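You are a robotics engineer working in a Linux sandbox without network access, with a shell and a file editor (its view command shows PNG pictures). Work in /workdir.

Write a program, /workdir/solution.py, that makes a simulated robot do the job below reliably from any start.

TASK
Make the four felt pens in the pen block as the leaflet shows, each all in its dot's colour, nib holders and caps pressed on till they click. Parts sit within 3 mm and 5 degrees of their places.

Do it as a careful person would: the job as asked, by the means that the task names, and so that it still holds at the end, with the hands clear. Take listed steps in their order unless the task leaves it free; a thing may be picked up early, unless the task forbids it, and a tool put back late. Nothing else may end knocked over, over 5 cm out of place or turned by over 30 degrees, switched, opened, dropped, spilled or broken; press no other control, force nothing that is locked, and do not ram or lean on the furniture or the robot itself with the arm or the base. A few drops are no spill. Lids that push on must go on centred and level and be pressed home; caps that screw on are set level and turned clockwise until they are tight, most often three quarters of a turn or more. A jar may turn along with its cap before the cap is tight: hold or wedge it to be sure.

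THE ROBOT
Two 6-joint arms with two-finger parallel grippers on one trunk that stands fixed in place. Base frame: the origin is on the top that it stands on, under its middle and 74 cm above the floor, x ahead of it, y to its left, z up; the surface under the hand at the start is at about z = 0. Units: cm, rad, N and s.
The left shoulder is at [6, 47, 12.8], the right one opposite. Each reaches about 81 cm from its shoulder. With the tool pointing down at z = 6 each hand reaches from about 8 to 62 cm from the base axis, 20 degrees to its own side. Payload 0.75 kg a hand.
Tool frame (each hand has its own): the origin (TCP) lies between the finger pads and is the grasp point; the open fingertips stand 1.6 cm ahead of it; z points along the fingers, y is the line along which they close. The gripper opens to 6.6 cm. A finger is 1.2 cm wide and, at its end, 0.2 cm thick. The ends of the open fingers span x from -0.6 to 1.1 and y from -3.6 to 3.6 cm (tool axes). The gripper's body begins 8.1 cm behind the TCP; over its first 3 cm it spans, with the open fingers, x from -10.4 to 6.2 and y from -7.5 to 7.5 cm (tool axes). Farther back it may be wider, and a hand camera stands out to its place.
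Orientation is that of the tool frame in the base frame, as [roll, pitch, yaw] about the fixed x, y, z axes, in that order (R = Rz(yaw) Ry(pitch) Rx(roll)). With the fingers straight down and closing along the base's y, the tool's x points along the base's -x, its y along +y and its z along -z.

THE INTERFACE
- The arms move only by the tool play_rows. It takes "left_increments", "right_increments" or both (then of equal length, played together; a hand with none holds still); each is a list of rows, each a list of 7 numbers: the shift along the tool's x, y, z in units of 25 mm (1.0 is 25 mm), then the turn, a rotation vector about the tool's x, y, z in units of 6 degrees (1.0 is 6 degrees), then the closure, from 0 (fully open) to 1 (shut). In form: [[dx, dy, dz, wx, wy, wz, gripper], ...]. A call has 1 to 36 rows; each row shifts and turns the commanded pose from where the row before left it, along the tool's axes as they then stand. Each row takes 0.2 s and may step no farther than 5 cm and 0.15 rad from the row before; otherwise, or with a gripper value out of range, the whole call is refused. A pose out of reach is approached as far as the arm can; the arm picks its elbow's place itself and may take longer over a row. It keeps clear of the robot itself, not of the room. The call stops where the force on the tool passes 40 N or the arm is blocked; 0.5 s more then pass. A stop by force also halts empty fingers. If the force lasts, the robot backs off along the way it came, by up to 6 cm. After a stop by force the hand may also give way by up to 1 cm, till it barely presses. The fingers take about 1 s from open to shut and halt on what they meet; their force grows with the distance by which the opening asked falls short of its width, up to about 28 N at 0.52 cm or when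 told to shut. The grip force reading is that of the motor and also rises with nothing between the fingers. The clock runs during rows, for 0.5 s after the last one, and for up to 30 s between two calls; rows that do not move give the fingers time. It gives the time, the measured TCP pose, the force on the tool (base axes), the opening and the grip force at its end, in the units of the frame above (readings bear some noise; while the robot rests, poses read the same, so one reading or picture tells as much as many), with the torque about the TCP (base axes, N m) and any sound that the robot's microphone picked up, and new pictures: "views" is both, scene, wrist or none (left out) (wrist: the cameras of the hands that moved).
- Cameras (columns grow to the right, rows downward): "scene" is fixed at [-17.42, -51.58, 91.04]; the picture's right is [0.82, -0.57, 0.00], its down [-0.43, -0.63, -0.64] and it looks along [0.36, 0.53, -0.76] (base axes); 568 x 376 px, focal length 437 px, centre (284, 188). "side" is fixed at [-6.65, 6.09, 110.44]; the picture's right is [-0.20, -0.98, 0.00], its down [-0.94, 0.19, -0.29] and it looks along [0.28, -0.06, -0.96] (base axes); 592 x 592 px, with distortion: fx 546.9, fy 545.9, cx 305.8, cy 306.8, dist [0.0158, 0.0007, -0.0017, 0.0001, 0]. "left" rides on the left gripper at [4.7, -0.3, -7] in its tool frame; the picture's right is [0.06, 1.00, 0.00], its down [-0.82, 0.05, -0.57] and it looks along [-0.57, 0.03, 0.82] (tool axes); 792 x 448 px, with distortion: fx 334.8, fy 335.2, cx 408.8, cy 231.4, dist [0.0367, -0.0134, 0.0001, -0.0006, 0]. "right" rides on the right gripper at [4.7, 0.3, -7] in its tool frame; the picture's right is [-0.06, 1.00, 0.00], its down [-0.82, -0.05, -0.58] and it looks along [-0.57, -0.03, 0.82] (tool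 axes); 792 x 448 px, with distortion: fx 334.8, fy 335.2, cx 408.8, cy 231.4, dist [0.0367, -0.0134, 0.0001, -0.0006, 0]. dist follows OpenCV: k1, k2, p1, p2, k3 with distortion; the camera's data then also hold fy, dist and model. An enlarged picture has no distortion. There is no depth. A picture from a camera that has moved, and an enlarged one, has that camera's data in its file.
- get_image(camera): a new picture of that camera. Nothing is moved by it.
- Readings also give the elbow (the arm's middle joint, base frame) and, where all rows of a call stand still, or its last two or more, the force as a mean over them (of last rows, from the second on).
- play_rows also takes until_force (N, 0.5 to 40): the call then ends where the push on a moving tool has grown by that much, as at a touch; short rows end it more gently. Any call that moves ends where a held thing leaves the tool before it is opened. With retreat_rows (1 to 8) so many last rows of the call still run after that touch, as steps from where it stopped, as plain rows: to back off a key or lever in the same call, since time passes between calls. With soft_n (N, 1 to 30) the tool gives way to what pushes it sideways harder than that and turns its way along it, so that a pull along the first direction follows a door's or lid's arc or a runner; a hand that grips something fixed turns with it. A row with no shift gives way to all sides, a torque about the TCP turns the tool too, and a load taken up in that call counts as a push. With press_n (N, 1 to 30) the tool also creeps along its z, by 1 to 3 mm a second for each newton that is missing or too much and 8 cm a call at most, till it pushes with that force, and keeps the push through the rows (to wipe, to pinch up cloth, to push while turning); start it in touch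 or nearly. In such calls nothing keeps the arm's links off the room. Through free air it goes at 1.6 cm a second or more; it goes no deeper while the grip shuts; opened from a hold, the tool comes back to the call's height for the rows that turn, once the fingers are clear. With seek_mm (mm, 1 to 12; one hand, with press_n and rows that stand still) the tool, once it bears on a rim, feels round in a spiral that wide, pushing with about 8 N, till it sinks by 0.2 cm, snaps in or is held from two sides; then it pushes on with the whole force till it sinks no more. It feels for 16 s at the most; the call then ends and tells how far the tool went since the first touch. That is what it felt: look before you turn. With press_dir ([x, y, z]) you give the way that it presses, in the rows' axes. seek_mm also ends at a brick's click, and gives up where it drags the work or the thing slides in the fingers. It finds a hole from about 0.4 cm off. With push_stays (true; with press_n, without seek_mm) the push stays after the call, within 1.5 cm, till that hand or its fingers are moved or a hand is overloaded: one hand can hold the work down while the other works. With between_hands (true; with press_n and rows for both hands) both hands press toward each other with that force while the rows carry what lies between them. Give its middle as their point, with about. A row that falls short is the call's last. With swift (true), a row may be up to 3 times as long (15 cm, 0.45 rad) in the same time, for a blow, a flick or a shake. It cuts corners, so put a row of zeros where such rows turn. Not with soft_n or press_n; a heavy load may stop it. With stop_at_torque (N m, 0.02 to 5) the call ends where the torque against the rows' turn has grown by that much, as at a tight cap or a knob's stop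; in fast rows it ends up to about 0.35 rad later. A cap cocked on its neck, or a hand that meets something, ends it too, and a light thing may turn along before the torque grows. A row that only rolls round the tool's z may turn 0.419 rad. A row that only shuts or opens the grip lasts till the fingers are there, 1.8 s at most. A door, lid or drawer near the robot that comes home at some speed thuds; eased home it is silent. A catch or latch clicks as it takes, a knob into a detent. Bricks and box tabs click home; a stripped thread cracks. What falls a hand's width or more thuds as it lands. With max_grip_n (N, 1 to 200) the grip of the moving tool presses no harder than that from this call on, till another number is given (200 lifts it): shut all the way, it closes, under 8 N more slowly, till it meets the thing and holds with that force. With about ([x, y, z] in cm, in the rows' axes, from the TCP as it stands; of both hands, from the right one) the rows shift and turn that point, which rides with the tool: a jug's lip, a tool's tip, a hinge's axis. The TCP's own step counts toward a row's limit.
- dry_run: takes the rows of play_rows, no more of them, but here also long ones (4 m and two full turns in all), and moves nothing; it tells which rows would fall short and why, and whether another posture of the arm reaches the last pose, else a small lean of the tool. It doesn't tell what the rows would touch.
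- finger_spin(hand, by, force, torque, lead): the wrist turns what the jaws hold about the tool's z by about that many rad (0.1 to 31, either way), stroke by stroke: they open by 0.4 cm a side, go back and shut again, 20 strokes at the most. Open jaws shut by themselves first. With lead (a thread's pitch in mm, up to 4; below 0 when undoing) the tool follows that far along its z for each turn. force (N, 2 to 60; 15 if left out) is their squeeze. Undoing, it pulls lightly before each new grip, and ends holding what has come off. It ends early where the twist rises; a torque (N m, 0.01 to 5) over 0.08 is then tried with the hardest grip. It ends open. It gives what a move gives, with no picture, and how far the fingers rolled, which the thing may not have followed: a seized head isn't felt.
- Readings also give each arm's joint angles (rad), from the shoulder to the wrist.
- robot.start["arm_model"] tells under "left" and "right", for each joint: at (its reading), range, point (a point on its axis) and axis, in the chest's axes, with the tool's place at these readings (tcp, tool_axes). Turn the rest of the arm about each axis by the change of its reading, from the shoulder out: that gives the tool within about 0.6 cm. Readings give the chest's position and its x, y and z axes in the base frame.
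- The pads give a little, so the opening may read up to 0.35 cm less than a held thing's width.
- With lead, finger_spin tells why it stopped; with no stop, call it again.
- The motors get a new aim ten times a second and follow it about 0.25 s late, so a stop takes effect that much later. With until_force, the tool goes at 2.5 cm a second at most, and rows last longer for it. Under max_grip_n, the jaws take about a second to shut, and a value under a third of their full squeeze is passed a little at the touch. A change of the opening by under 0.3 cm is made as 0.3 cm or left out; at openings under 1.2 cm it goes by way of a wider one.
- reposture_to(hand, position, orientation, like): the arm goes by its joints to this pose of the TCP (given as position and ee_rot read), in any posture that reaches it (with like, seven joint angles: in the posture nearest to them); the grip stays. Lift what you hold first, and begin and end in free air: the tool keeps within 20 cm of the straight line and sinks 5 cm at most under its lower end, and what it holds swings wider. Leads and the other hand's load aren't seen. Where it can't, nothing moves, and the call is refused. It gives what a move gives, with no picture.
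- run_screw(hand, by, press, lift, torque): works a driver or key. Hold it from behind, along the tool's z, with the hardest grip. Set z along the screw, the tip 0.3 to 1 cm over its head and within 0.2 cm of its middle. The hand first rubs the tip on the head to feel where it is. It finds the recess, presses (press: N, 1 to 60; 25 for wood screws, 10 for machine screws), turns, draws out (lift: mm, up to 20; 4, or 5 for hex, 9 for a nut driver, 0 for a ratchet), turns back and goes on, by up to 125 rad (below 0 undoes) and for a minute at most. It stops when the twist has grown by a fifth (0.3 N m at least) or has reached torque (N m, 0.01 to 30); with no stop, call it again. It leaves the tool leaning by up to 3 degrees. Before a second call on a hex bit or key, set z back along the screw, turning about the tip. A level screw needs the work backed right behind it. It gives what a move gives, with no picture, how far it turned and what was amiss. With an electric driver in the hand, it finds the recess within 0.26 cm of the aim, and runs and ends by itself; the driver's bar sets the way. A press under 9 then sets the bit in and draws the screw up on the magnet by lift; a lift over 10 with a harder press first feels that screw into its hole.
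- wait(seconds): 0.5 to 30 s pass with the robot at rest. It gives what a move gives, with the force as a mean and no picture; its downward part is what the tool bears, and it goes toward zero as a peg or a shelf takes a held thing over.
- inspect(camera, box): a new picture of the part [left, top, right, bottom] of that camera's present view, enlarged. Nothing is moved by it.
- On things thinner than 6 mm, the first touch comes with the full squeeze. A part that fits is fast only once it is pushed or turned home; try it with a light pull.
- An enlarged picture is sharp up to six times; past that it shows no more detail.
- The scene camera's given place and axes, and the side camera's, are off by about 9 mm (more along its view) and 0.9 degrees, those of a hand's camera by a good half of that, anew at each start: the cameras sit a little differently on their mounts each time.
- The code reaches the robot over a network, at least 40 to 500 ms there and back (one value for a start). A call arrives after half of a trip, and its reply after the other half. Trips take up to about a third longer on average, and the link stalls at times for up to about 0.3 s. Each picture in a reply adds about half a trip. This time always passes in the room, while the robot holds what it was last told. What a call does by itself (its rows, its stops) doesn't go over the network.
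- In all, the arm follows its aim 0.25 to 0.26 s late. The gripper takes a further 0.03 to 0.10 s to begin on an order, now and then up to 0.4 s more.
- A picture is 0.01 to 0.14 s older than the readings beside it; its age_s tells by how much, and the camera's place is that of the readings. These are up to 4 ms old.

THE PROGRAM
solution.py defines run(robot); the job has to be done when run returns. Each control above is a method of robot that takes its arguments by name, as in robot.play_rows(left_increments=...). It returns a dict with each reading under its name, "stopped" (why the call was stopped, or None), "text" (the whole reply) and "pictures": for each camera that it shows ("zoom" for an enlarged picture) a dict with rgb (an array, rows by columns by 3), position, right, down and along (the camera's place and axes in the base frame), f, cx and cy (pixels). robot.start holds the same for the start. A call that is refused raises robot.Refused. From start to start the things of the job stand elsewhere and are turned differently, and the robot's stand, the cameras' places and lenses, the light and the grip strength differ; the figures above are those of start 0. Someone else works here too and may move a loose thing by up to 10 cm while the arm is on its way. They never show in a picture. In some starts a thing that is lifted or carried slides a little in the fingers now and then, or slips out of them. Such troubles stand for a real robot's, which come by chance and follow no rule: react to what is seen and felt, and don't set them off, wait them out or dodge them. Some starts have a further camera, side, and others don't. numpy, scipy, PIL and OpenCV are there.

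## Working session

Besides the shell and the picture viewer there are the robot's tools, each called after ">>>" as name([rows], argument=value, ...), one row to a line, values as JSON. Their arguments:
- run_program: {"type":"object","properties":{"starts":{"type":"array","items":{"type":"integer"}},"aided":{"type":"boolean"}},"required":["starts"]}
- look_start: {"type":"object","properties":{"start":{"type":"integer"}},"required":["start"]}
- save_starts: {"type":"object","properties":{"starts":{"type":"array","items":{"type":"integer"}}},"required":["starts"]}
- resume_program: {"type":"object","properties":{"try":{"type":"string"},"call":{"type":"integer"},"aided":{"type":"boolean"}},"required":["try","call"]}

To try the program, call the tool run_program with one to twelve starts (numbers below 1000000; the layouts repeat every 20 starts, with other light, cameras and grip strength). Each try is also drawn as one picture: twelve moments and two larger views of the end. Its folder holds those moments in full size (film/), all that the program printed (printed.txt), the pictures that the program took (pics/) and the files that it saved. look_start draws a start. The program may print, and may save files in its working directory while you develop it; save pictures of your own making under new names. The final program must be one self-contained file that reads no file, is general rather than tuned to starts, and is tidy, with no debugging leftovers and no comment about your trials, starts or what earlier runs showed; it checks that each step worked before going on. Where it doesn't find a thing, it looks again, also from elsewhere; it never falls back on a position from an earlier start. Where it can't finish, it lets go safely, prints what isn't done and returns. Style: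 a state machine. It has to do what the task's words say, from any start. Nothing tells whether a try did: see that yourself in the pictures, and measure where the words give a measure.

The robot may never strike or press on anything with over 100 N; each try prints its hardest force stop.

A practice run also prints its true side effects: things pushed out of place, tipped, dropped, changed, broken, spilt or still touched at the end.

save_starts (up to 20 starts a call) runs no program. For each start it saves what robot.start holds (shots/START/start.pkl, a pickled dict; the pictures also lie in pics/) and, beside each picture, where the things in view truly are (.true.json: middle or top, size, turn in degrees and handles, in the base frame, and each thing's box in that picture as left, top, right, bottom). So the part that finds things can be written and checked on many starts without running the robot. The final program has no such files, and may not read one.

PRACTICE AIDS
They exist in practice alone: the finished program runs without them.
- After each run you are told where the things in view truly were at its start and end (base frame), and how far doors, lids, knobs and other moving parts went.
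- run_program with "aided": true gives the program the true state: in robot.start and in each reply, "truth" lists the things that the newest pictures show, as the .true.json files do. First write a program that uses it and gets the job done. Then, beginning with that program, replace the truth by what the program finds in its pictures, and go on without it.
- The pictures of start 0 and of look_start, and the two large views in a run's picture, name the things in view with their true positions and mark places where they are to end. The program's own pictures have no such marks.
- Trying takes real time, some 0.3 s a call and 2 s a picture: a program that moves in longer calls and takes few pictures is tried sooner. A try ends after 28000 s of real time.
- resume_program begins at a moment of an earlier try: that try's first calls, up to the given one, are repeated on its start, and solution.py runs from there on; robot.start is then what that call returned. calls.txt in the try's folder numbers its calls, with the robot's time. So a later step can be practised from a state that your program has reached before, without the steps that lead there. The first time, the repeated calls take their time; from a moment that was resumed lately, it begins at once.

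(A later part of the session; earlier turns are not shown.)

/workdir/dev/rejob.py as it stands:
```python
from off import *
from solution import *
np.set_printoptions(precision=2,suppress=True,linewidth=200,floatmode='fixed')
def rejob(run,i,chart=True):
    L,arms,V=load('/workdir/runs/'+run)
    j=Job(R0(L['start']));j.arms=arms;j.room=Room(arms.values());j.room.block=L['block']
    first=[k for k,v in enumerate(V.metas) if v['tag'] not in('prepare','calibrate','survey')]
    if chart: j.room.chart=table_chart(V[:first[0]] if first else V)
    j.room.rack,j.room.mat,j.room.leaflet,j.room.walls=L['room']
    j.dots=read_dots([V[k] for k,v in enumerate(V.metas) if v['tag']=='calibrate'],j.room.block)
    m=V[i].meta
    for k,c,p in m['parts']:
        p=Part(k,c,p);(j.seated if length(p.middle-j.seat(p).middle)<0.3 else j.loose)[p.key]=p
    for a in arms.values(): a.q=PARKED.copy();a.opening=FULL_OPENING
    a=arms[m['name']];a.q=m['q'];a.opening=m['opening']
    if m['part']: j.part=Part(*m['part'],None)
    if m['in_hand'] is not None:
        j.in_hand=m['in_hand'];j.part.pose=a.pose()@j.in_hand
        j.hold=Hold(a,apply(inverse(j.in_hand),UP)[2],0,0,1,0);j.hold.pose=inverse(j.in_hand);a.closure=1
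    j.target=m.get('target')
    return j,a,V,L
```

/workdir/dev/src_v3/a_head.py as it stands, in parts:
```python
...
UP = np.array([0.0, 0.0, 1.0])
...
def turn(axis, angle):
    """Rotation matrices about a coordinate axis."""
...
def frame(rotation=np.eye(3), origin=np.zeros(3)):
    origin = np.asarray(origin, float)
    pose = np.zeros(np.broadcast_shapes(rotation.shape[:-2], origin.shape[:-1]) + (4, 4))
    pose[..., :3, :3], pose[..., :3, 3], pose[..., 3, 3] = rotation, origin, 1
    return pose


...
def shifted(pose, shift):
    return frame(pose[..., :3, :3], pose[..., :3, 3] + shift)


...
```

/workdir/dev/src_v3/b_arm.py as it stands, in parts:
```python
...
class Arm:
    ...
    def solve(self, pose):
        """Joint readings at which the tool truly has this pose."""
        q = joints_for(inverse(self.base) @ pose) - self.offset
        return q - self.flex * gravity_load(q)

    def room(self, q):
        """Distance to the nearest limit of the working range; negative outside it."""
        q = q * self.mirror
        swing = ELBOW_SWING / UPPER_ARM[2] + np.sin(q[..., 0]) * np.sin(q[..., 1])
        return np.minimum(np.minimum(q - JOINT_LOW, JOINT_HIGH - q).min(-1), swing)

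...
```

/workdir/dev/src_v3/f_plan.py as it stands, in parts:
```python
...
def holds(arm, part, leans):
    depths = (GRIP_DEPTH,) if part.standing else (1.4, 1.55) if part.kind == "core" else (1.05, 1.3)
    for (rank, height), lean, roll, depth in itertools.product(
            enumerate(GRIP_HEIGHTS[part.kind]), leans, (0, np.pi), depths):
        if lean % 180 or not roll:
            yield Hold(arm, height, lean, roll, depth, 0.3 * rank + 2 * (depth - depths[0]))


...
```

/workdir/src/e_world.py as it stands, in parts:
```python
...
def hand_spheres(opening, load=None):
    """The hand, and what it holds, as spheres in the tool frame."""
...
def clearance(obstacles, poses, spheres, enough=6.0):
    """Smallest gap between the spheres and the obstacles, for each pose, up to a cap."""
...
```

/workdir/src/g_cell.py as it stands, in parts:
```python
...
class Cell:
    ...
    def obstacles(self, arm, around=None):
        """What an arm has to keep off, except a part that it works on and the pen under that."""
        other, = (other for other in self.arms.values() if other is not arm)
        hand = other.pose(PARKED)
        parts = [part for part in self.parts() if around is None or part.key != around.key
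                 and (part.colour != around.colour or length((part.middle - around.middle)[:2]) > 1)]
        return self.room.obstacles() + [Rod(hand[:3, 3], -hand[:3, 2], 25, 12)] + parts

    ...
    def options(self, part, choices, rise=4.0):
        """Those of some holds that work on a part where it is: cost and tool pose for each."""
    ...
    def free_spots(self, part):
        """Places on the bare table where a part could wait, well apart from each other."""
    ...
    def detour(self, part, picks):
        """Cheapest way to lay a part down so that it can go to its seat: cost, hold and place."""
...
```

```bash
cd /workdir/dev; cat > t33.py <<'EOF'
from rejob import *
j,a,V,L=rejob(sys.argv[1],int(sys.argv[2]))
part=j.loose[sys.argv[3],sys.argv[4]];print(part.middle,part.axis,[ (str(p),p.middle) for p in j.loose.values()])
for arm in j.arms.values():
  obs=j.obstacles(arm,part)
  for h in holds(arm,part,range(0,181,15)):
    if h.cost>0: continue
    below=part.pose[2,:2];hd=np.arctan2(-below[1],-below[0])
    pose=part.pose@frame(turn(2,hd))@h.pose
    way=np.array([shifted(pose,-b*pose[:3,2]) for b in (0,1.5,3,5.5)]+[shifted(pose,4*UP)])
    q=arm.solve(way);sp=hand_spheres(3.1)
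    g=[clearance([o],way,sp).min() for o in obs]
    k=int(np.argmin(g[1:]))+1
    if arm.room(q).min()>-0.5 and g[0]>-1: print(arm.name,h.lean,'^' if h.roll else '_',q[0]*arm.mirror,'room %.2f'%arm.room(q).min(),'floor %.2f'%g[0],'obs',k,'%.2f'%g[k])
picks=j.options(part,[hold for arm in j.arms.values() for hold in holds(arm,part,range(0,181,15))])
print({h.style:round(c,1) for h,(c,p) in picks.items()})
print([s for s in j.free_spots(part)]);print(j.detour(part,picks))
EOF
python3 t33.py 017_start30 118 cap red;  python3 t33.py 017_start36 237 cap blue; grep -l dry_run *.py probes/* 2>/dev/null; ls
```

```text
[  9.53 -21.77   1.12] [0.27 0.96 0.04] [('red cap', array([  9.53, -21.77,   1.12]))]
left 30 ^ [ 1.39  0.85  1.27  1.48  0.34 -1.68] room -0.07 floor 0.37 obs 2 1.95
left 45 _ [1.41 0.90 1.03 0.58 0.55 2.36] room -0.09 floor 0.35 obs 2 3.08
left 45 ^ [ 1.41  0.90  1.03  0.58  0.55 -0.78] room -0.09 floor 0.35 obs 2 3.21
left 60 _ [1.44 1.10 0.51 0.26 1.05 2.68] room -0.22 floor 0.38 obs 2 5.77
left 60 ^ [ 1.44  1.10  0.51  0.26  1.05 -0.46] room -0.22 floor 0.38 obs 1 6.00
left 75 _ [1.47 1.24 0.19 0.14 1.47 2.77] room -0.37 floor 0.47 obs 1 6.00
left 75 ^ [ 1.47  1.24  0.19  0.14  1.47 -0.38] room -0.37 floor 0.47 obs 1 6.00
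left 90 _ [1.50 1.24 0.19 0.05 1.71 2.79] room -0.37 floor 0.56 obs 1 6.00
left 90 ^ [ 1.50  1.24  0.19  0.05  1.71 -0.35] room -0.37 floor 0.56 obs 6 5.46
left 105 _ [ 1.52  1.26  0.19 -0.03  1.94  2.79] room -0.37 floor 0.44 obs 1 6.00
left 105 ^ [ 1.52  1.26  0.19 -0.03  1.94 -0.35] room -0.37 floor 0.44 obs 6 0.80
left 120 _ [ 1.54  1.30  0.19 -0.12  2.16  2.77] room -0.37 floor 0.37 obs 6 3.02
left 120 ^ [ 1.54  1.30  0.19 -0.12  2.16 -0.37] room -0.37 floor 0.37 obs 6 -2.63
left 135 _ [ 1.56  1.34  0.19 -0.22  2.36  2.72] room -0.37 floor 0.35 obs 6 -2.53
left 135 ^ [ 1.56  1.34  0.19 -0.22  2.36 -0.42] room -0.37 floor 0.07 obs 6 -4.66
left 150 _ [ 1.57  1.40  0.19 -0.37  2.55  2.62] room -0.49 floor -0.41 obs 6 -7.10
right 30 ^ [ 1.36  0.62  1.75  0.09  1.77 -3.05] room -0.08 floor 0.37 obs 2 1.95
right 45 _ [1.37 0.44 1.90 0.08 1.53 0.10] room -0.05 floor 0.35 obs 2 3.08
right 45 ^ [ 1.37  0.44  1.90  0.08  1.53 -3.04] room -0.07 floor 0.35 obs 2 3.21
right 60 _ [1.38 0.26 2.07 0.07 1.28 0.11] room -0.06 floor 0.38 obs 2 5.77
right 60 ^ [ 1.38  0.26  2.07  0.07  1.28 -3.03] room -0.06 floor 0.38 obs 1 6.00
right 75 _ [1.39 0.08 2.25 0.05 1.02 0.13] room -0.07 floor 0.47 obs 1 6.00
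right 75 ^ [ 1.39  0.08  2.25  0.05  1.02 -3.01] room -0.07 floor 0.47 obs 1 6.00
right 90 _ [ 1.42 -0.08  2.44  0.01  0.74  0.18] room -0.10 floor 0.56 obs 1 6.00
right 90 ^ [ 1.42 -0.08  2.44  0.01  0.74 -2.96] room -0.10 floor 0.56 obs 6 5.46
right 105 _ [ 1.46 -0.22  2.63 -0.10  0.43  0.32] room -0.15 floor 0.44 obs 1 6.00
right 105 ^ [ 1.46 -0.22  2.63 -0.10  0.43 -2.82] room -0.15 floor 0.44 obs 6 0.80
right 120 _ [ 1.52 -0.29  2.81 -1.02  0.13  1.27] room -0.25 floor 0.37 obs 6 3.02
right 120 ^ [ 1.52 -0.29  2.81 -1.02  0.13 -1.87] room -0.25 floor 0.37 obs 6 -2.63
right 135 _ [ 1.61 -0.20  2.98 -2.59  0.47  2.93] room -0.48 floor 0.35 obs 6 -2.53
right 135 ^ [ 1.61 -0.20  2.98 -2.59  0.47 -0.22] room -0.48 floor 0.07 obs 6 -4.66
{}
[array([16.00, -0.26,  0.00]), array([36.00, -0.26,  0.00]), array([16.00, -8.26,  0.00]), array([16.00,  7.74,  0.00]), array([36.00,  7.74,  0.00]), array([36.00, -8.26,  0.00]), array([20.00, 15.74,  0.00]), array([34.00, 15.74,  0.00])]
(inf, None, None)
[ 19.57 -42.28   0.50] [ 0.33 -0.94 -0.02] [('blue cap', array([ 19.57, -42.28,   0.50]))]
left 45 _ [1.39 1.36 0.19 0.18 2.39 0.25] room -0.37 floor -0.30 obs 21 -2.62
left 45 ^ [ 1.39  1.36  0.19  0.18  2.39 -2.89] room -0.37 floor -0.29 obs 21 -2.02
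left 60 _ [1.40 1.32 0.19 0.11 2.17 0.22] room -0.37 floor -0.26 obs 21 -0.47
left 60 ^ [ 1.40  1.32  0.19  0.11  2.17 -2.92] room -0.37 floor -0.26 obs 6 -0.29
left 75 _ [1.40 1.30 0.19 0.06 1.94 0.21] room -0.37 floor -0.19 obs 6 -0.95
left 75 ^ [ 1.40  1.30  0.19  0.06  1.94 -2.94] room -0.37 floor -0.19 obs 6 -1.00
left 90 _ [1.41 1.28 0.19 0.02 1.69 0.21] room -0.37 floor -0.07 obs 6 -1.10
left 90 ^ [ 1.41  1.28  0.19  0.02  1.69 -2.94] room -0.37 floor -0.07 obs 6 -1.10
left 105 _ [ 1.43  1.29  0.19 -0.04  1.43  0.22] room -0.37 floor -0.17 obs 6 -1.10
left 105 ^ [ 1.43  1.29  0.19 -0.04  1.43 -2.92] room -0.37 floor -0.17 obs 6 -1.08
left 120 _ [ 1.44  1.30  0.19 -0.10  1.16  0.25] room -0.37 floor -0.26 obs 6 -0.66
left 120 ^ [ 1.44  1.30  0.19 -0.10  1.16 -2.89] room -0.37 floor -0.26 obs 6 -0.57
left 135 _ [ 1.45  1.34  0.19 -0.19  0.87  0.31] room -0.37 floor -0.29 obs 5 0.22
left 135 ^ [ 1.45  1.34  0.19 -0.19  0.87 -2.83] room -0.37 floor -0.29 obs 5 0.28
left 150 _ [ 1.46  1.40  0.19 -0.36  0.57  0.46] room -0.37 floor -0.39 obs 5 0.26
right 30 ^ [-0.56  0.32  2.53  0.55  1.29 -2.94] room 0.03 floor -0.86 obs 21 -5.88
right 45 _ [-0.47  0.08  2.62  0.53  1.14  0.34] room 0.08 floor -0.30 obs 21 -2.62
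right 45 ^ [-0.47  0.08  2.62  0.53  1.14 -2.80] room 0.08 floor -0.29 obs 21 -2.02
right 60 _ [-0.31 -0.15  2.70  0.47  1.00  0.57] room 0.00 floor -0.26 obs 21 -0.47
right 60 ^ [-0.31 -0.15  2.70  0.47  1.00 -2.57] room 0.00 floor -0.26 obs 6 -0.29
right 75 _ [-0.05 -0.34  2.75  0.31  0.86  0.94] room -0.05 floor -0.19 obs 6 -0.95
right 75 ^ [-0.05 -0.34  2.75  0.31  0.86 -2.20] room -0.05 floor -0.19 obs 6 -1.00
right 90 _ [ 0.30 -0.43  2.77 -0.01  0.78  1.52] room -0.07 floor -0.07 obs 6 -1.10
right 90 ^ [ 0.30 -0.43  2.77 -0.01  0.78 -1.62] room -0.07 floor -0.07 obs 6 -1.10
right 105 _ [ 0.67 -0.37  2.76 -0.34  0.83  2.12] room -0.06 floor -0.17 obs 6 -1.10
right 105 ^ [ 0.67 -0.37  2.76 -0.34  0.83 -1.02] room -0.06 floor -0.17 obs 6 -1.08
right 120 _ [ 0.95 -0.19  2.72 -0.53  0.96  2.55] room -0.02 floor -0.26 obs 6 -0.66
right 120 ^ [ 0.95 -0.19  2.72 -0.53  0.96 -0.59] room -0.02 floor -0.26 obs 6 -0.57
right 135 _ [ 1.14  0.03  2.65 -0.61  1.11  2.81] room 0.05 floor -0.29 obs 5 0.22
right 135 ^ [ 1.14  0.03  2.65 -0.61  1.11 -0.34] room 0.05 floor -0.29 obs 5 0.28
right 150 _ [ 1.24  0.28  2.56 -0.64  1.25  2.96] room -0.03 floor -0.39 obs 5 0.26
{}
[array([22.00,  4.50,  0.00]), array([22.00, -3.50,  0.00]), array([22.00, 12.50,  0.00]), array([38.00, 20.50,  0.00]), array([26.00, 20.50,  0.00]), array([14.00,  4.50,  0.00]), array([42.00, 12.50,  0.00]), array([14.00, -3.50,  0.00])]
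(inf, None, None)
e1.py
e4.py
an1.py
an2.py
an3.py
b.sh
cal1.py
cal2.py
cal3.py
cal4.py
cal5.py
cal_block.pkl
cal_rack.pkl
e1.py
e2.py
e3.py
e4.py
ed.py
exp_base.py
fake.py
feas.py
hand1.py
k2.py
kin.py
lag1.py
lag2.py
lag3.py
layouts.pkl
layouts.py
mk.sh
mont.py
off.py
ortho.py
ov.py
rejob.py
sheet.py
sm.sh
src_v1
src_v2
src_v3
t1.py
t10.py
t11.py
t12.py
t13.py
t14.py
t15.py
t16.py
t17.py
t18.py
t19.py
t2.py
t20.py
t21.py
t22.py
t23.py
t24.py
t25.py
t26.py
t27.py
t28.py
t29.py
t3.py
t30.py
t31.py
t32.py
t33.py
t4.py
t5.py
t6.py
t7.py
t8.py
t9.py
truth.py
```

```bash
cd /workdir/dev; cat e4.py | head -60; cat exp_base.py | head -30; cat mk.sh; grep -l "dry_run" ../runs/*/solution.py; grep -rhoE "out of reach[^\n]{0,200}" ../runs/*/printed.txt | sed 's/[0-9.]\+/N/g' | sort | uniq -c | sort -rn | head
```

```text
def anchor(a,p,R):
    r=a.r.reposture_to(hand=a.h,position=[float(x) for x in p],orientation=[float(x) for x in Rot.from_matrix(R).as_euler('xyz')])
    a.p=np.array(p,float);a.R=R;a.last=r;a.log(r,'anchor');
def rows_to(p0,R0,wps):
    rows=[]
    for p,R in wps:
        p=np.array(p,float);rows.append([float(x) for x in [*(R0.T@(p-p0)/2.5),*(np.degrees(logv(R0.T@R))/6),0]]);p0,R0=p,R
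    return rows
def tilt(az,th,flip=0):
    return rv([0,0,np.radians(az)])@rv([0,-np.radians(th),0])@DOWN@rv([0,0,flip])
def run(robot):
    a=A(robot,'left');b=A(robot,'right')
    anchor(b,[30,-35,28],down(0));anchor(a,[24,50,28],down(0))
    def dry(tag,wps):
        t=robot.dry_run(right_increments=rows_to(b.p,b.R,wps))['text'];print(tag,'::',t[:330].replace('\n',' '))
    for z in (2,14,26):
        for y in (0,-8,-16,-24):
            dry(f'down z{z} y{y}',[([28,y,z],down(0)),([2,y,z],down(0))])
    for z in (2,14):
        for y in (0,-16):
            dry(f'down90 z{z} y{y}',[([28,y,z],down(90)),([2,y,z],down(90))])
        for x in (2,8,14):
            dry(f'downy z{z} x{x}',[([x,-25,z],down(0)),([x,0,z],down(0))])
    for az in (20,45,70):
        for y in (10,0,-10):
            dry(f'tilt50 az{az} y{y}',[([38,y,12],tilt(az,50)),([15,y,12],tilt(az,50))])
    cam=robot.start['pictures']['side'];P=np.array([34,-24,25.])
    z=np.array([.55,.83,0]);M=P-7*z;v=M-cam['position'];v/=np.linalg.norm(v);z=z-(z@v)*v;z/=np.linalg.norm(z)
    d=M-cam['position'];u=cam['cx']+cam['f']*(d@cam['right'])/(d@cam['along']);w=cam['cy']+cam['f']*(d@cam['down'])/(d@cam['along'])
    box=[u-75,w-75,u+75,w+75]
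    R1=np.stack([v,np.cross(z,v),z],1);R2=R1@rv([0,0,np.pi/2])
    b.go(P,R1,hold=2,tag='front');b.zoom(box,cam='side')
    b.go(g=0.7,hold=6,tag='front');b.zoom(box,cam='side')
    b.go(P,R2,hold=2,tag='sideview');b.zoom(box,cam='side')
    b.go(P,R1@rv([0,0,-np.pi/2]),hold=2,tag='sideview2');b.zoom(box,cam='side')
    save()
import numpy as np, pickle, time, os
from scipy.spatial.transform import Rotation as Rot
LOG=[]
def rpy(a): return Rot.from_euler('xyz',a).as_matrix()
def rv(v): return Rot.from_rotvec(v).as_matrix()
def logv(R): return Rot.from_matrix(R).as_rotvec()
DOWN=np.diag([-1.,1,-1])
def down(yaw=0,pitch=0,roll=0):
    return rv([0,0,np.radians(yaw)])@DOWN@rv([0,np.radians(pitch),0])@rv([np.radians(roll),0,0])
class A:
    def __init__(s,robot,h):
        s.r=robot;s.h=h;s.last=robot.start
        s.p=np.array(robot.start[h+'_position'],float);s.R=rpy(robot.start[h+'_ee_rot']);s.g=0.
    def pose(s): return np.array(s.last[s.h+'_position']),rpy(s.last[s.h+'_ee_rot'])
    def log(s,r,tag):
        d={k:v for k,v in r.items() if k!='pictures'}
        d['cams']={c:{k:v for k,v in p.items() if k!='rgb'} for c,p in r.get('pictures',{}).items()}
        d['tag']=tag;d['hand']=s.h;d['cmd']=(s.p.copy(),s.R.copy());LOG.append(d)
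    def go(s,p=None,R=None,g=None,step=2.5,hold=0,tag='',show=True,**kw):
        p=s.p if p is None else np.array(p,float);R=s.R if R is None else R
        if g is not None: s.g=g
        w=logv(s.R.T@R)
        n=int(max(1,np.ceil(np.linalg.norm(p-s.p)/step),np.ceil(np.linalg.norm(w)/0.12)))
        rows=[];Rc=s.R
        for i in range(n):
            rows.append([*(Rc.T@(p-s.p)/n/2.5),*(np.degrees(w/n)/6),s.g]);Rc=Rc@rv(w/n)
        rows+= [[0,0,0,0,0,0,s.g]]*hold
        rows=[[float(x) for x in r] for r in rows]
        for i in range(0,len(rows),36):
            r=s.r.play_rows(**{s.h+'_increments':rows[i:i+36]},**kw)
#!/bin/bash
cd /workdir/src && cat "$@" > ../solution.py && python3 -m py_compile ../solution.py && wc -l ../solution.py
../runs/003_start0/solution.py
../runs/007_start0/solution.py
      6 out of reachN
```

```bash
cd /workdir; ls; wc -l src/*; cat dev/b.sh; cat src/a_head.py src/b_arm.py
```

```text
__pycache__
dev
notes.txt
pics
runs
shots
solution.py
src
start0
viz
  111 src/a_head.py
  282 src/b_arm.py
  302 src/c_view.py
  334 src/d_parts.py
  111 src/e2_room.py
  113 src/e_world.py
   71 src/f_plan.py
  192 src/g_cell.py
  509 src/h_job.py
   45 src/z_debug.py
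 2070 total
#!/bin/bash
/workdir/dev/mk.sh a_head.py b_arm.py c_view.py d_parts.py e_world.py e2_room.py f_plan.py g_cell.py h_job.py z_debug.py
"""Assemble four felt pens in the pen block with two arms and their hand cameras.

Both arms first calibrate themselves on the block's dots and holes and survey the table.
A state machine then takes the parts in the leaflet's order (barrels, ink cores, nib
holders, caps). Every part is measured before it is gripped, again in the fingers, and
once more where it was put. Lengths are in cm and angles in rad; poses are 4 x 4 matrices.
"""
import itertools
import re
from collections import Counter
from contextlib import suppress

import cv2
import numpy as np
from scipy.optimize import least_squares
from scipy.spatial.transform import Rotation

UP = np.array([0.0, 0.0, 1.0])
COLOURS = ("red", "yellow", "green", "blue")
LONG, SHORT = ("barrel", "core"), ("holder", "cap")
KINDS = LONG + SHORT

BLOCK_TOP = 4.0
HOLE_PITCH = 4.8
HOLE_RADIUS = 1.05
DOT_RADIUS = 0.75
DOT_OFFSET = 2.5
BOARD_TOP = 0.8
RACK_TOP = 3.2
PEG_TOP = 2.0
LEAFLET_LEAN = 0.35


class Setback(Exception):
    """A step did not work out; the state machine takes stock and tries again."""


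# ---------------------------------------------------------------- geometry

def unit(v):
    return v / np.maximum(np.linalg.norm(v, axis=-1, keepdims=True), 1e-12)


def length(v):
    return np.linalg.norm(v, axis=-1)


def turn(axis, angle):
    """Rotation matrices about a coordinate axis."""
    angle = np.asarray(angle, float)
    matrix = np.zeros(angle.shape + (3, 3))
    i, j = (axis + 1) % 3, (axis + 2) % 3
    matrix[..., axis, axis] = 1
    matrix[..., i, i] = matrix[..., j, j] = np.cos(angle)
    matrix[..., j, i] = np.sin(angle)
    matrix[..., i, j] = -np.sin(angle)
    return matrix


def from_rotvec(v):
    return Rotation.from_rotvec(v).as_matrix()


def to_rotvec(matrix):
    return Rotation.from_matrix(matrix).as_rotvec()


def frame(rotation=np.eye(3), origin=np.zeros(3)):
    origin = np.asarray(origin, float)
    pose = np.zeros(np.broadcast_shapes(rotation.shape[:-2], origin.shape[:-1]) + (4, 4))
    pose[..., :3, :3], pose[..., :3, 3], pose[..., 3, 3] = rotation, origin, 1
    return pose


def inverse(pose):
    back = np.swapaxes(pose[..., :3, :3], -1, -2)
    return frame(back, -(back @ pose[..., :3, 3:])[..., 0])


def apply(pose, points):
    """Carry points (3 or n x 3) through one pose or a stack of them."""
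    points = np.asarray(points, float)
    origin = pose[..., :3, 3] if points.ndim == 1 else pose[..., None, :3, 3]
    return points @ np.swapaxes(pose[..., :3, :3], -1, -2) + origin


def shifted(pose, shift):
    return frame(pose[..., :3, :3], pose[..., :3, 3] + shift)


def twist(start, end):
    """Shift and rotation vector, in base axes, that lead from one pose to another."""
    rotation = end[..., :3, :3] @ np.swapaxes(start[..., :3, :3], -1, -2)
    return np.concatenate([end[..., :3, 3] - start[..., :3, 3], to_rotvec(rotation)], -1)


def grid(*values):
    """All combinations of the given values, as one flat array for each."""
    return [axis.ravel() for axis in np.meshgrid(*values, indexing="ij")]


def circle(count):
    """Evenly spread level unit vectors."""
    return turn(2, np.arange(count) * 2 * np.pi / count)[..., 0]


def hand_rotation(heading, lean, roll):
    """Fingers down, then leaning toward a heading; without roll the camera is underneath."""
    return turn(2, heading) @ turn(1, np.pi - lean) @ turn(2, roll)


# ---------------------------------------------------------------- arms

UPPER_ARM = np.array([5.955, 0.0, 30.0])
FOREARM = 30.0
HAND = 19.98
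FLANGE = np.array([[0.0, 0, 1], [0, 1, 0], [-1, 0, 0]])
FULL_OPENING = 6.59
TIP = 1.6
GRIP_DEPTH = 1.0
TOUCH = 9.0
JOINT_LOW = np.array([-1.5, -1.5, 0.56, -2.4, 0.25, -2.97])
JOINT_HIGH = np.array([1.32, 1.15, 2.7, 2.4, 2.1, 2.97])
ELBOW_SWING = 12.5
JOINT_STIFFNESS = np.array([150.0, 310, 500, 60, 150, 10])
FOLDED = np.array([-0.4, 1.5])
PARKED = np.array([0.0, -0.55, 1.7, 0.0, 1.9, 0.0])


def links(q):
    """Elbow, wrist and tool pose relative to the shoulder."""
    waist = turn(2, q[..., 0])
    elbow = waist @ turn(1, q[..., 1]) @ UPPER_ARM
    fore = waist @ turn(1, q[..., 1] + q[..., 2] - np.pi / 2)
    wrist = elbow + FOREARM * fore[..., 0]
    tool = fore @ turn(0, q[..., 3]) @ turn(1, q[..., 4]) @ turn(0, q[..., 5]) @ FLANGE
    return elbow, wrist, frame(tool, wrist + HAND * tool[..., 2])


def joints_for(pose):
    """Joint angles for a tool pose relative to the shoulder; out of reach the elbow is straight."""
    wrist = pose[..., :3, 3] - HAND * pose[..., :3, 2]
    span, upper = length(wrist), length(UPPER_ARM)
    lift = np.arccos(np.clip((upper**2 + span**2 - FOREARM**2) / (2 * upper * span), -1, 1))
    bend = np.arccos(np.clip((span**2 - upper**2 - FOREARM**2) / (2 * upper * FOREARM), -1, 1))
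    waist = np.arctan2(wrist[..., 1], wrist[..., 0])
    slope = np.arccos(wrist[..., 2] / span) - lift
    crank = np.arctan2(UPPER_ARM[0], UPPER_ARM[2])
    fore = turn(2, waist) @ turn(1, slope + bend - np.pi / 2)
    m = np.swapaxes(fore, -1, -2) @ pose[..., :3, :3] @ FLANGE.T
    return np.stack([waist, slope - crank, bend + crank,
                     np.arctan2(m[..., 1, 0], -m[..., 2, 0]),
                     np.arccos(np.clip(m[..., 0, 0], -1, 1)),
                     np.arctan2(m[..., 0, 1], m[..., 0, 2])], -1)


def jacobian(q):
    """Tool twist for each joint's turn, one row for each joint."""
    return twist(links(q)[2], links(q + 1e-5 * np.eye(6))[2]) / 1e-5


def give(q):
    """How far each joint yields for each newton with which the fingertips push down."""
    _, _, tools = links(q + 1e-5 * np.eye(7, 6, -1))
    heights = apply(tools, [0, 0, GRIP_DEPTH])[:, 2]
    return (heights[0] - heights[1:]) / 1e-3 / JOINT_STIFFNESS


def gravity_load(q):
    """Rough torque of the arm's own weight on each joint, N m."""
    elbow, wrist, tool = links(q[..., None, :] + 1e-4 * np.eye(7, 6, -1))
    hand = apply(tool, [-1.0, 0.0, -11.5])
    energy = 0.0981 * (0.9 * elbow[..., 2] + 0.6 * wrist[..., 2] + 0.95 * hand[..., 2])
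    return (energy[..., :1] - energy[..., 1:]) / 1e-4


class Lag:
    """Learns how far each joint stays behind its command: sag, and a band of friction."""

    SAG = np.array([0, 1.8, 2.2, 0, 2, 0]) * 1e-3
    BAND = np.array([2.0, 3.3, 4.0, 2.3, 4.5, 2.3]) * 1e-3
    BAND_PER_LOAD = np.array([0, 1.35, 0.9, 8, 2, 0]) * 1e-3
    SCATTER = np.array([1.6, 2.2, 2.5, 8, 3, 8]) * 1e-3

    def __init__(self):
        self.state = np.zeros((6, 2))
        self.doubt = np.tile(np.diag([5e-3, 1.2e-3]) ** 2, (6, 1, 1))
        self.sense = np.zeros(6)

    def predict(self, q):
        load = gravity_load(q)
        band = self.BAND + self.BAND_PER_LOAD * np.abs(load) + self.state[:, 1]
        return self.SAG * load + self.state[:, 0] - self.sense * np.maximum(band, 0)

    def learn(self, q, lag, travel):
        """Kalman step for the joints that were asked to move by the given amounts."""
        self.doubt[:, 0, 0] += (4e-3 * travel.sum() + 4e-4) ** 2
        self.doubt[:, 1, 1] += (1e-3 * travel.sum()) ** 2
        surprise = lag - self.predict(q)
        for j in np.flatnonzero(travel):
            seen = np.array([1, -self.sense[j]])
            gain = self.doubt[j] @ seen / (seen @ self.doubt[j] @ seen + self.SCATTER[j] ** 2)
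            self.state[j] += gain * surprise[j]
            self.doubt[j] -= np.outer(gain, seen @ self.doubt[j])


class Arm:
    """One arm: its calibration, its latest readings and its moves."""

    def __init__(self, robot, name):
        self.robot, self.name = robot, name
        side = 1 if name == "right" else -1
        self.mirror = np.array([side, 1, 1, side, 1, side])
        start = robot.start
        self.base = frame(origin=np.add(start["chest position"],
                                        start["arm_model"][name]["point"][1]))
        self.lag = Lag()
        self.closure = self.force = 0.0
        self.clicks = 0
        self.fingertips = None
        self.read(start)
        self.aim = self.reading
        self.lens = {k: start["pictures"][name][k] for k in ("f", "cx", "cy")}
        self.size = start["pictures"][name]["rgb"].shape[1::-1]
        self.given_mount = inverse(self.reading) @ camera_pose(start["pictures"][name])
        self.calibrate(np.zeros(len(CALIBRATION_DOUBT)))

    def calibrate(self, values):
        self.calibration = values
        self.offset, self.flex = values[:6], np.array([0, values[6], values[7], 0, 0, 0])
        self.mount = self.given_mount @ frame(from_rotvec(values[11:14]), values[8:11])

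    def true_joints(self, q):
        return q + self.offset + self.flex * gravity_load(q)

    def pose(self, q=None):
        """True tool pose at the given joint readings, or at the present ones."""
        return self.base @ links(self.true_joints(self.q if q is None else q))[2]

    def solve(self, pose):
        """Joint readings at which the tool truly has this pose."""
        q = joints_for(inverse(self.base) @ pose) - self.offset
        return q - self.flex * gravity_load(q)

    def room(self, q):
        """Distance to the nearest limit of the working range; negative outside it."""
        q = q * self.mirror
        swing = ELBOW_SWING / UPPER_ARM[2] + np.sin(q[..., 0]) * np.sin(q[..., 1])
        return np.minimum(np.minimum(q - JOINT_LOW, JOINT_HIGH - q).min(-1), swing)

    def read(self, reply):
        """Take over a reply; the pose reading sharpens the coarse joint readings."""
        name = self.name
        self.reading = frame(Rotation.from_euler("xyz", reply[name + "_ee_rot"]).as_matrix(),
                             reply[name + "_position"])
        q = np.delete(reply[name + "_joint angles"], 2) * self.mirror
        weight = 1 / np.repeat([0.012, 8e-4], 3)
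        rows = np.vstack([(jacobian(q) * weight).T, np.eye(6) / 6e-4])
        misfit = np.r_[twist(self.base @ links(q)[2], self.reading) * weight, np.zeros(6)]
        self.q = q + np.linalg.lstsq(rows, misfit, rcond=None)[0]
        self.opening = reply[name + "_gripper_width"]
        self.load = reply[name + "_wrist_force"][2]
        self.listen(reply)

    def listen(self, reply):
        self.clicks += bool(re.search(r"heard.*(snap|click)", reply.get("text", "")))

    def send(self, aims):
        """Play commanded poses as rows."""
        rows, poses = [], []
        last = self.aim
        for aim in aims:
            step = twist(last, aim)
            count = int(max(length(step[:3]) / 4.8, length(step[3:]) / 0.145)) + 1
            step /= count
            for _ in range(count):
                back = last[:3, :3].T
                row = np.r_[back @ step[:3] / 2.5, np.degrees(back @ step[3:]) / 6, self.closure]
                last = frame(from_rotvec(step[3:]) @ last[:3, :3], last[:3, 3] + step[:3])
                rows.append(row.tolist())
                poses.append(last)
        for first in range(0, len(rows), 36):
            reply = self.robot.play_rows(**{self.name + "_increments": rows[first:first + 36]})
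            self.read(reply)
            self.aim = poses[first:first + 36][-1]
            if reply["stopped"] or "out of reach" in reply["text"]:
                self.aim, self.force = self.reading, 0.0
                self.lag.doubt[:, 0, 0] += 1e-2**2
                raise Setback(f"the {self.name} arm stopped: {reply['stopped'] or 'out of reach'}")

    def follow(self, path, force=None):
        """Run through joint readings, one a row, leading each joint by its lag.

        With a force (N, downward) the command also leads by as much as the joints will yield.
        """
        q, travel, aims = self.q, np.zeros(6), []
        self.lag.sense = np.zeros(6)
        for goal, push in zip(path, np.linspace(self.force, force or 0, len(path) + 1)[1:]):
            moving = np.abs(goal - q) > 8e-4
            self.lag.sense = np.where(moving, np.sign(goal - q), self.lag.sense)
            travel += np.abs(goal - q) * moving
            q = np.where(moving, goal, q)
            aims.append(goal - self.lag.predict(goal) + push * give(goal))
        self.force = force or 0
        self.send(self.base @ links(np.array(aims + aims[-1:]))[2])
        if force is None and self.load < TOUCH:
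            self.lag.learn(self.q, self.q - aims[-1], travel)

    def sweep(self, corners, speed=3.2):
        """Move along straight lines in joint space, easing in and out."""
        path = polyline([self.q] + list(corners), 0.01)
        steps = twist(links(path[:-1])[2], links(path[1:])[2])
        effort = np.max([length(steps[:, :3]) / speed, length(steps[:, 3:]) / 0.135,
                         np.abs(np.diff(path, axis=0)).max(1) / 0.2], 0)
        done = np.r_[0, np.cumsum(effort)]
        marks = eased(done[-1]) * done[-1]
        self.follow(np.stack([np.interp(marks, done, column) for column in path.T], 1))

    def glide(self, goal, speed=1.0, force=None):
        """Move the tool along a straight line to a true pose."""
        start = self.pose()
        step = twist(start, goal)
        share = eased(max(length(step[:3]) / speed, length(step[3:]) / 0.08))[:, None]
        poses = frame(from_rotvec(share * step[3:]) @ start[:3, :3],
                      start[:3, 3] + share * step[:3])
        path = self.solve(poses)
        if self.room(path).min() < min(self.room(self.q), 0) - 0.06:
            raise Setback(f"the {self.name} arm cannot follow that line")
        self.follow(path, force)

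    def settle(self, goal, point, tolerance, tries=6):
        """Glide to a pose and correct until a point of the tool is there, within a box."""
        for _ in range(tries):
            self.glide(goal)
            if self.load > TOUCH:
                self.ease_off()
                break
            if length((apply(goal, point) - apply(self.pose(), point)) / tolerance) < 1:
                break

    def ease_off(self):
        self.follow(np.tile(self.q, (2, 1)), 0)

    def grip(self, opening):
        self.closure = float(np.clip(1 - opening / FULL_OPENING, 0, 1))
        self.send([self.aim])

    def anchor(self):
        """Restate the present pose, so that the robot and this program agree on the command."""
        angles = Rotation.from_matrix(self.aim[:3, :3]).as_euler("xyz")
        try:
            self.read(self.robot.reposture_to(hand=self.name, position=self.aim[:3, 3].tolist(),
                                              orientation=angles.tolist()))
            self.lag.state[:, 0] = 0
        except self.robot.Refused:
            pass

    def pixels(self, poses, points):
        """Where the hand camera would see points from tool poses, and at what depth."""
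        local = apply(inverse(poses @ self.mount), points)
        depth = np.maximum(local[..., 2:], 1.0)
        return self.lens["f"] * local[..., :2] / depth + (self.lens["cx"], self.lens["cy"]), depth

    def look(self, points=None, margin=1.5):
        """A picture from the hand camera, enlarged on the given points if there are any."""
        width, height = self.size
        box = np.array([0, 0, width, height])
        if points is not None:
            pixels, depth = self.pixels(self.pose(), points)
            spare = self.lens["f"] * margin / depth
            low, high = (pixels - spare).min(0), (pixels + spare).max(0)
            half = np.clip(((high - low) / self.size).max(), 0.25, 1) * box[2:] / 2
            middle = np.clip((low + high) / 2, half, self.size - half)
            box = np.r_[middle - half, middle + half]
        reply = self.robot.inspect(camera=self.name, box=[int(round(v)) for v in box])
        self.listen(reply)
        return View(self, reply["pictures"]["zoom"])


def polyline(corners, spacing):
    pieces = [np.linspace(a, b, int(np.abs(b - a).max() / spacing) + 1, endpoint=False)
              for a, b in zip(corners, corners[1:])]
    return np.vstack(pieces + [corners[-1]])


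def eased(steps):
    """Shares of a way, one a row, for a move that takes so many rows at full speed."""
    count = int(steps + 1.9)
    rows = np.arange(count)
    pace = np.minimum(1, np.minimum((rows + 1) / 2, (count - rows) / 2.5))
    return np.cumsum(pace) / pace.sum()
```

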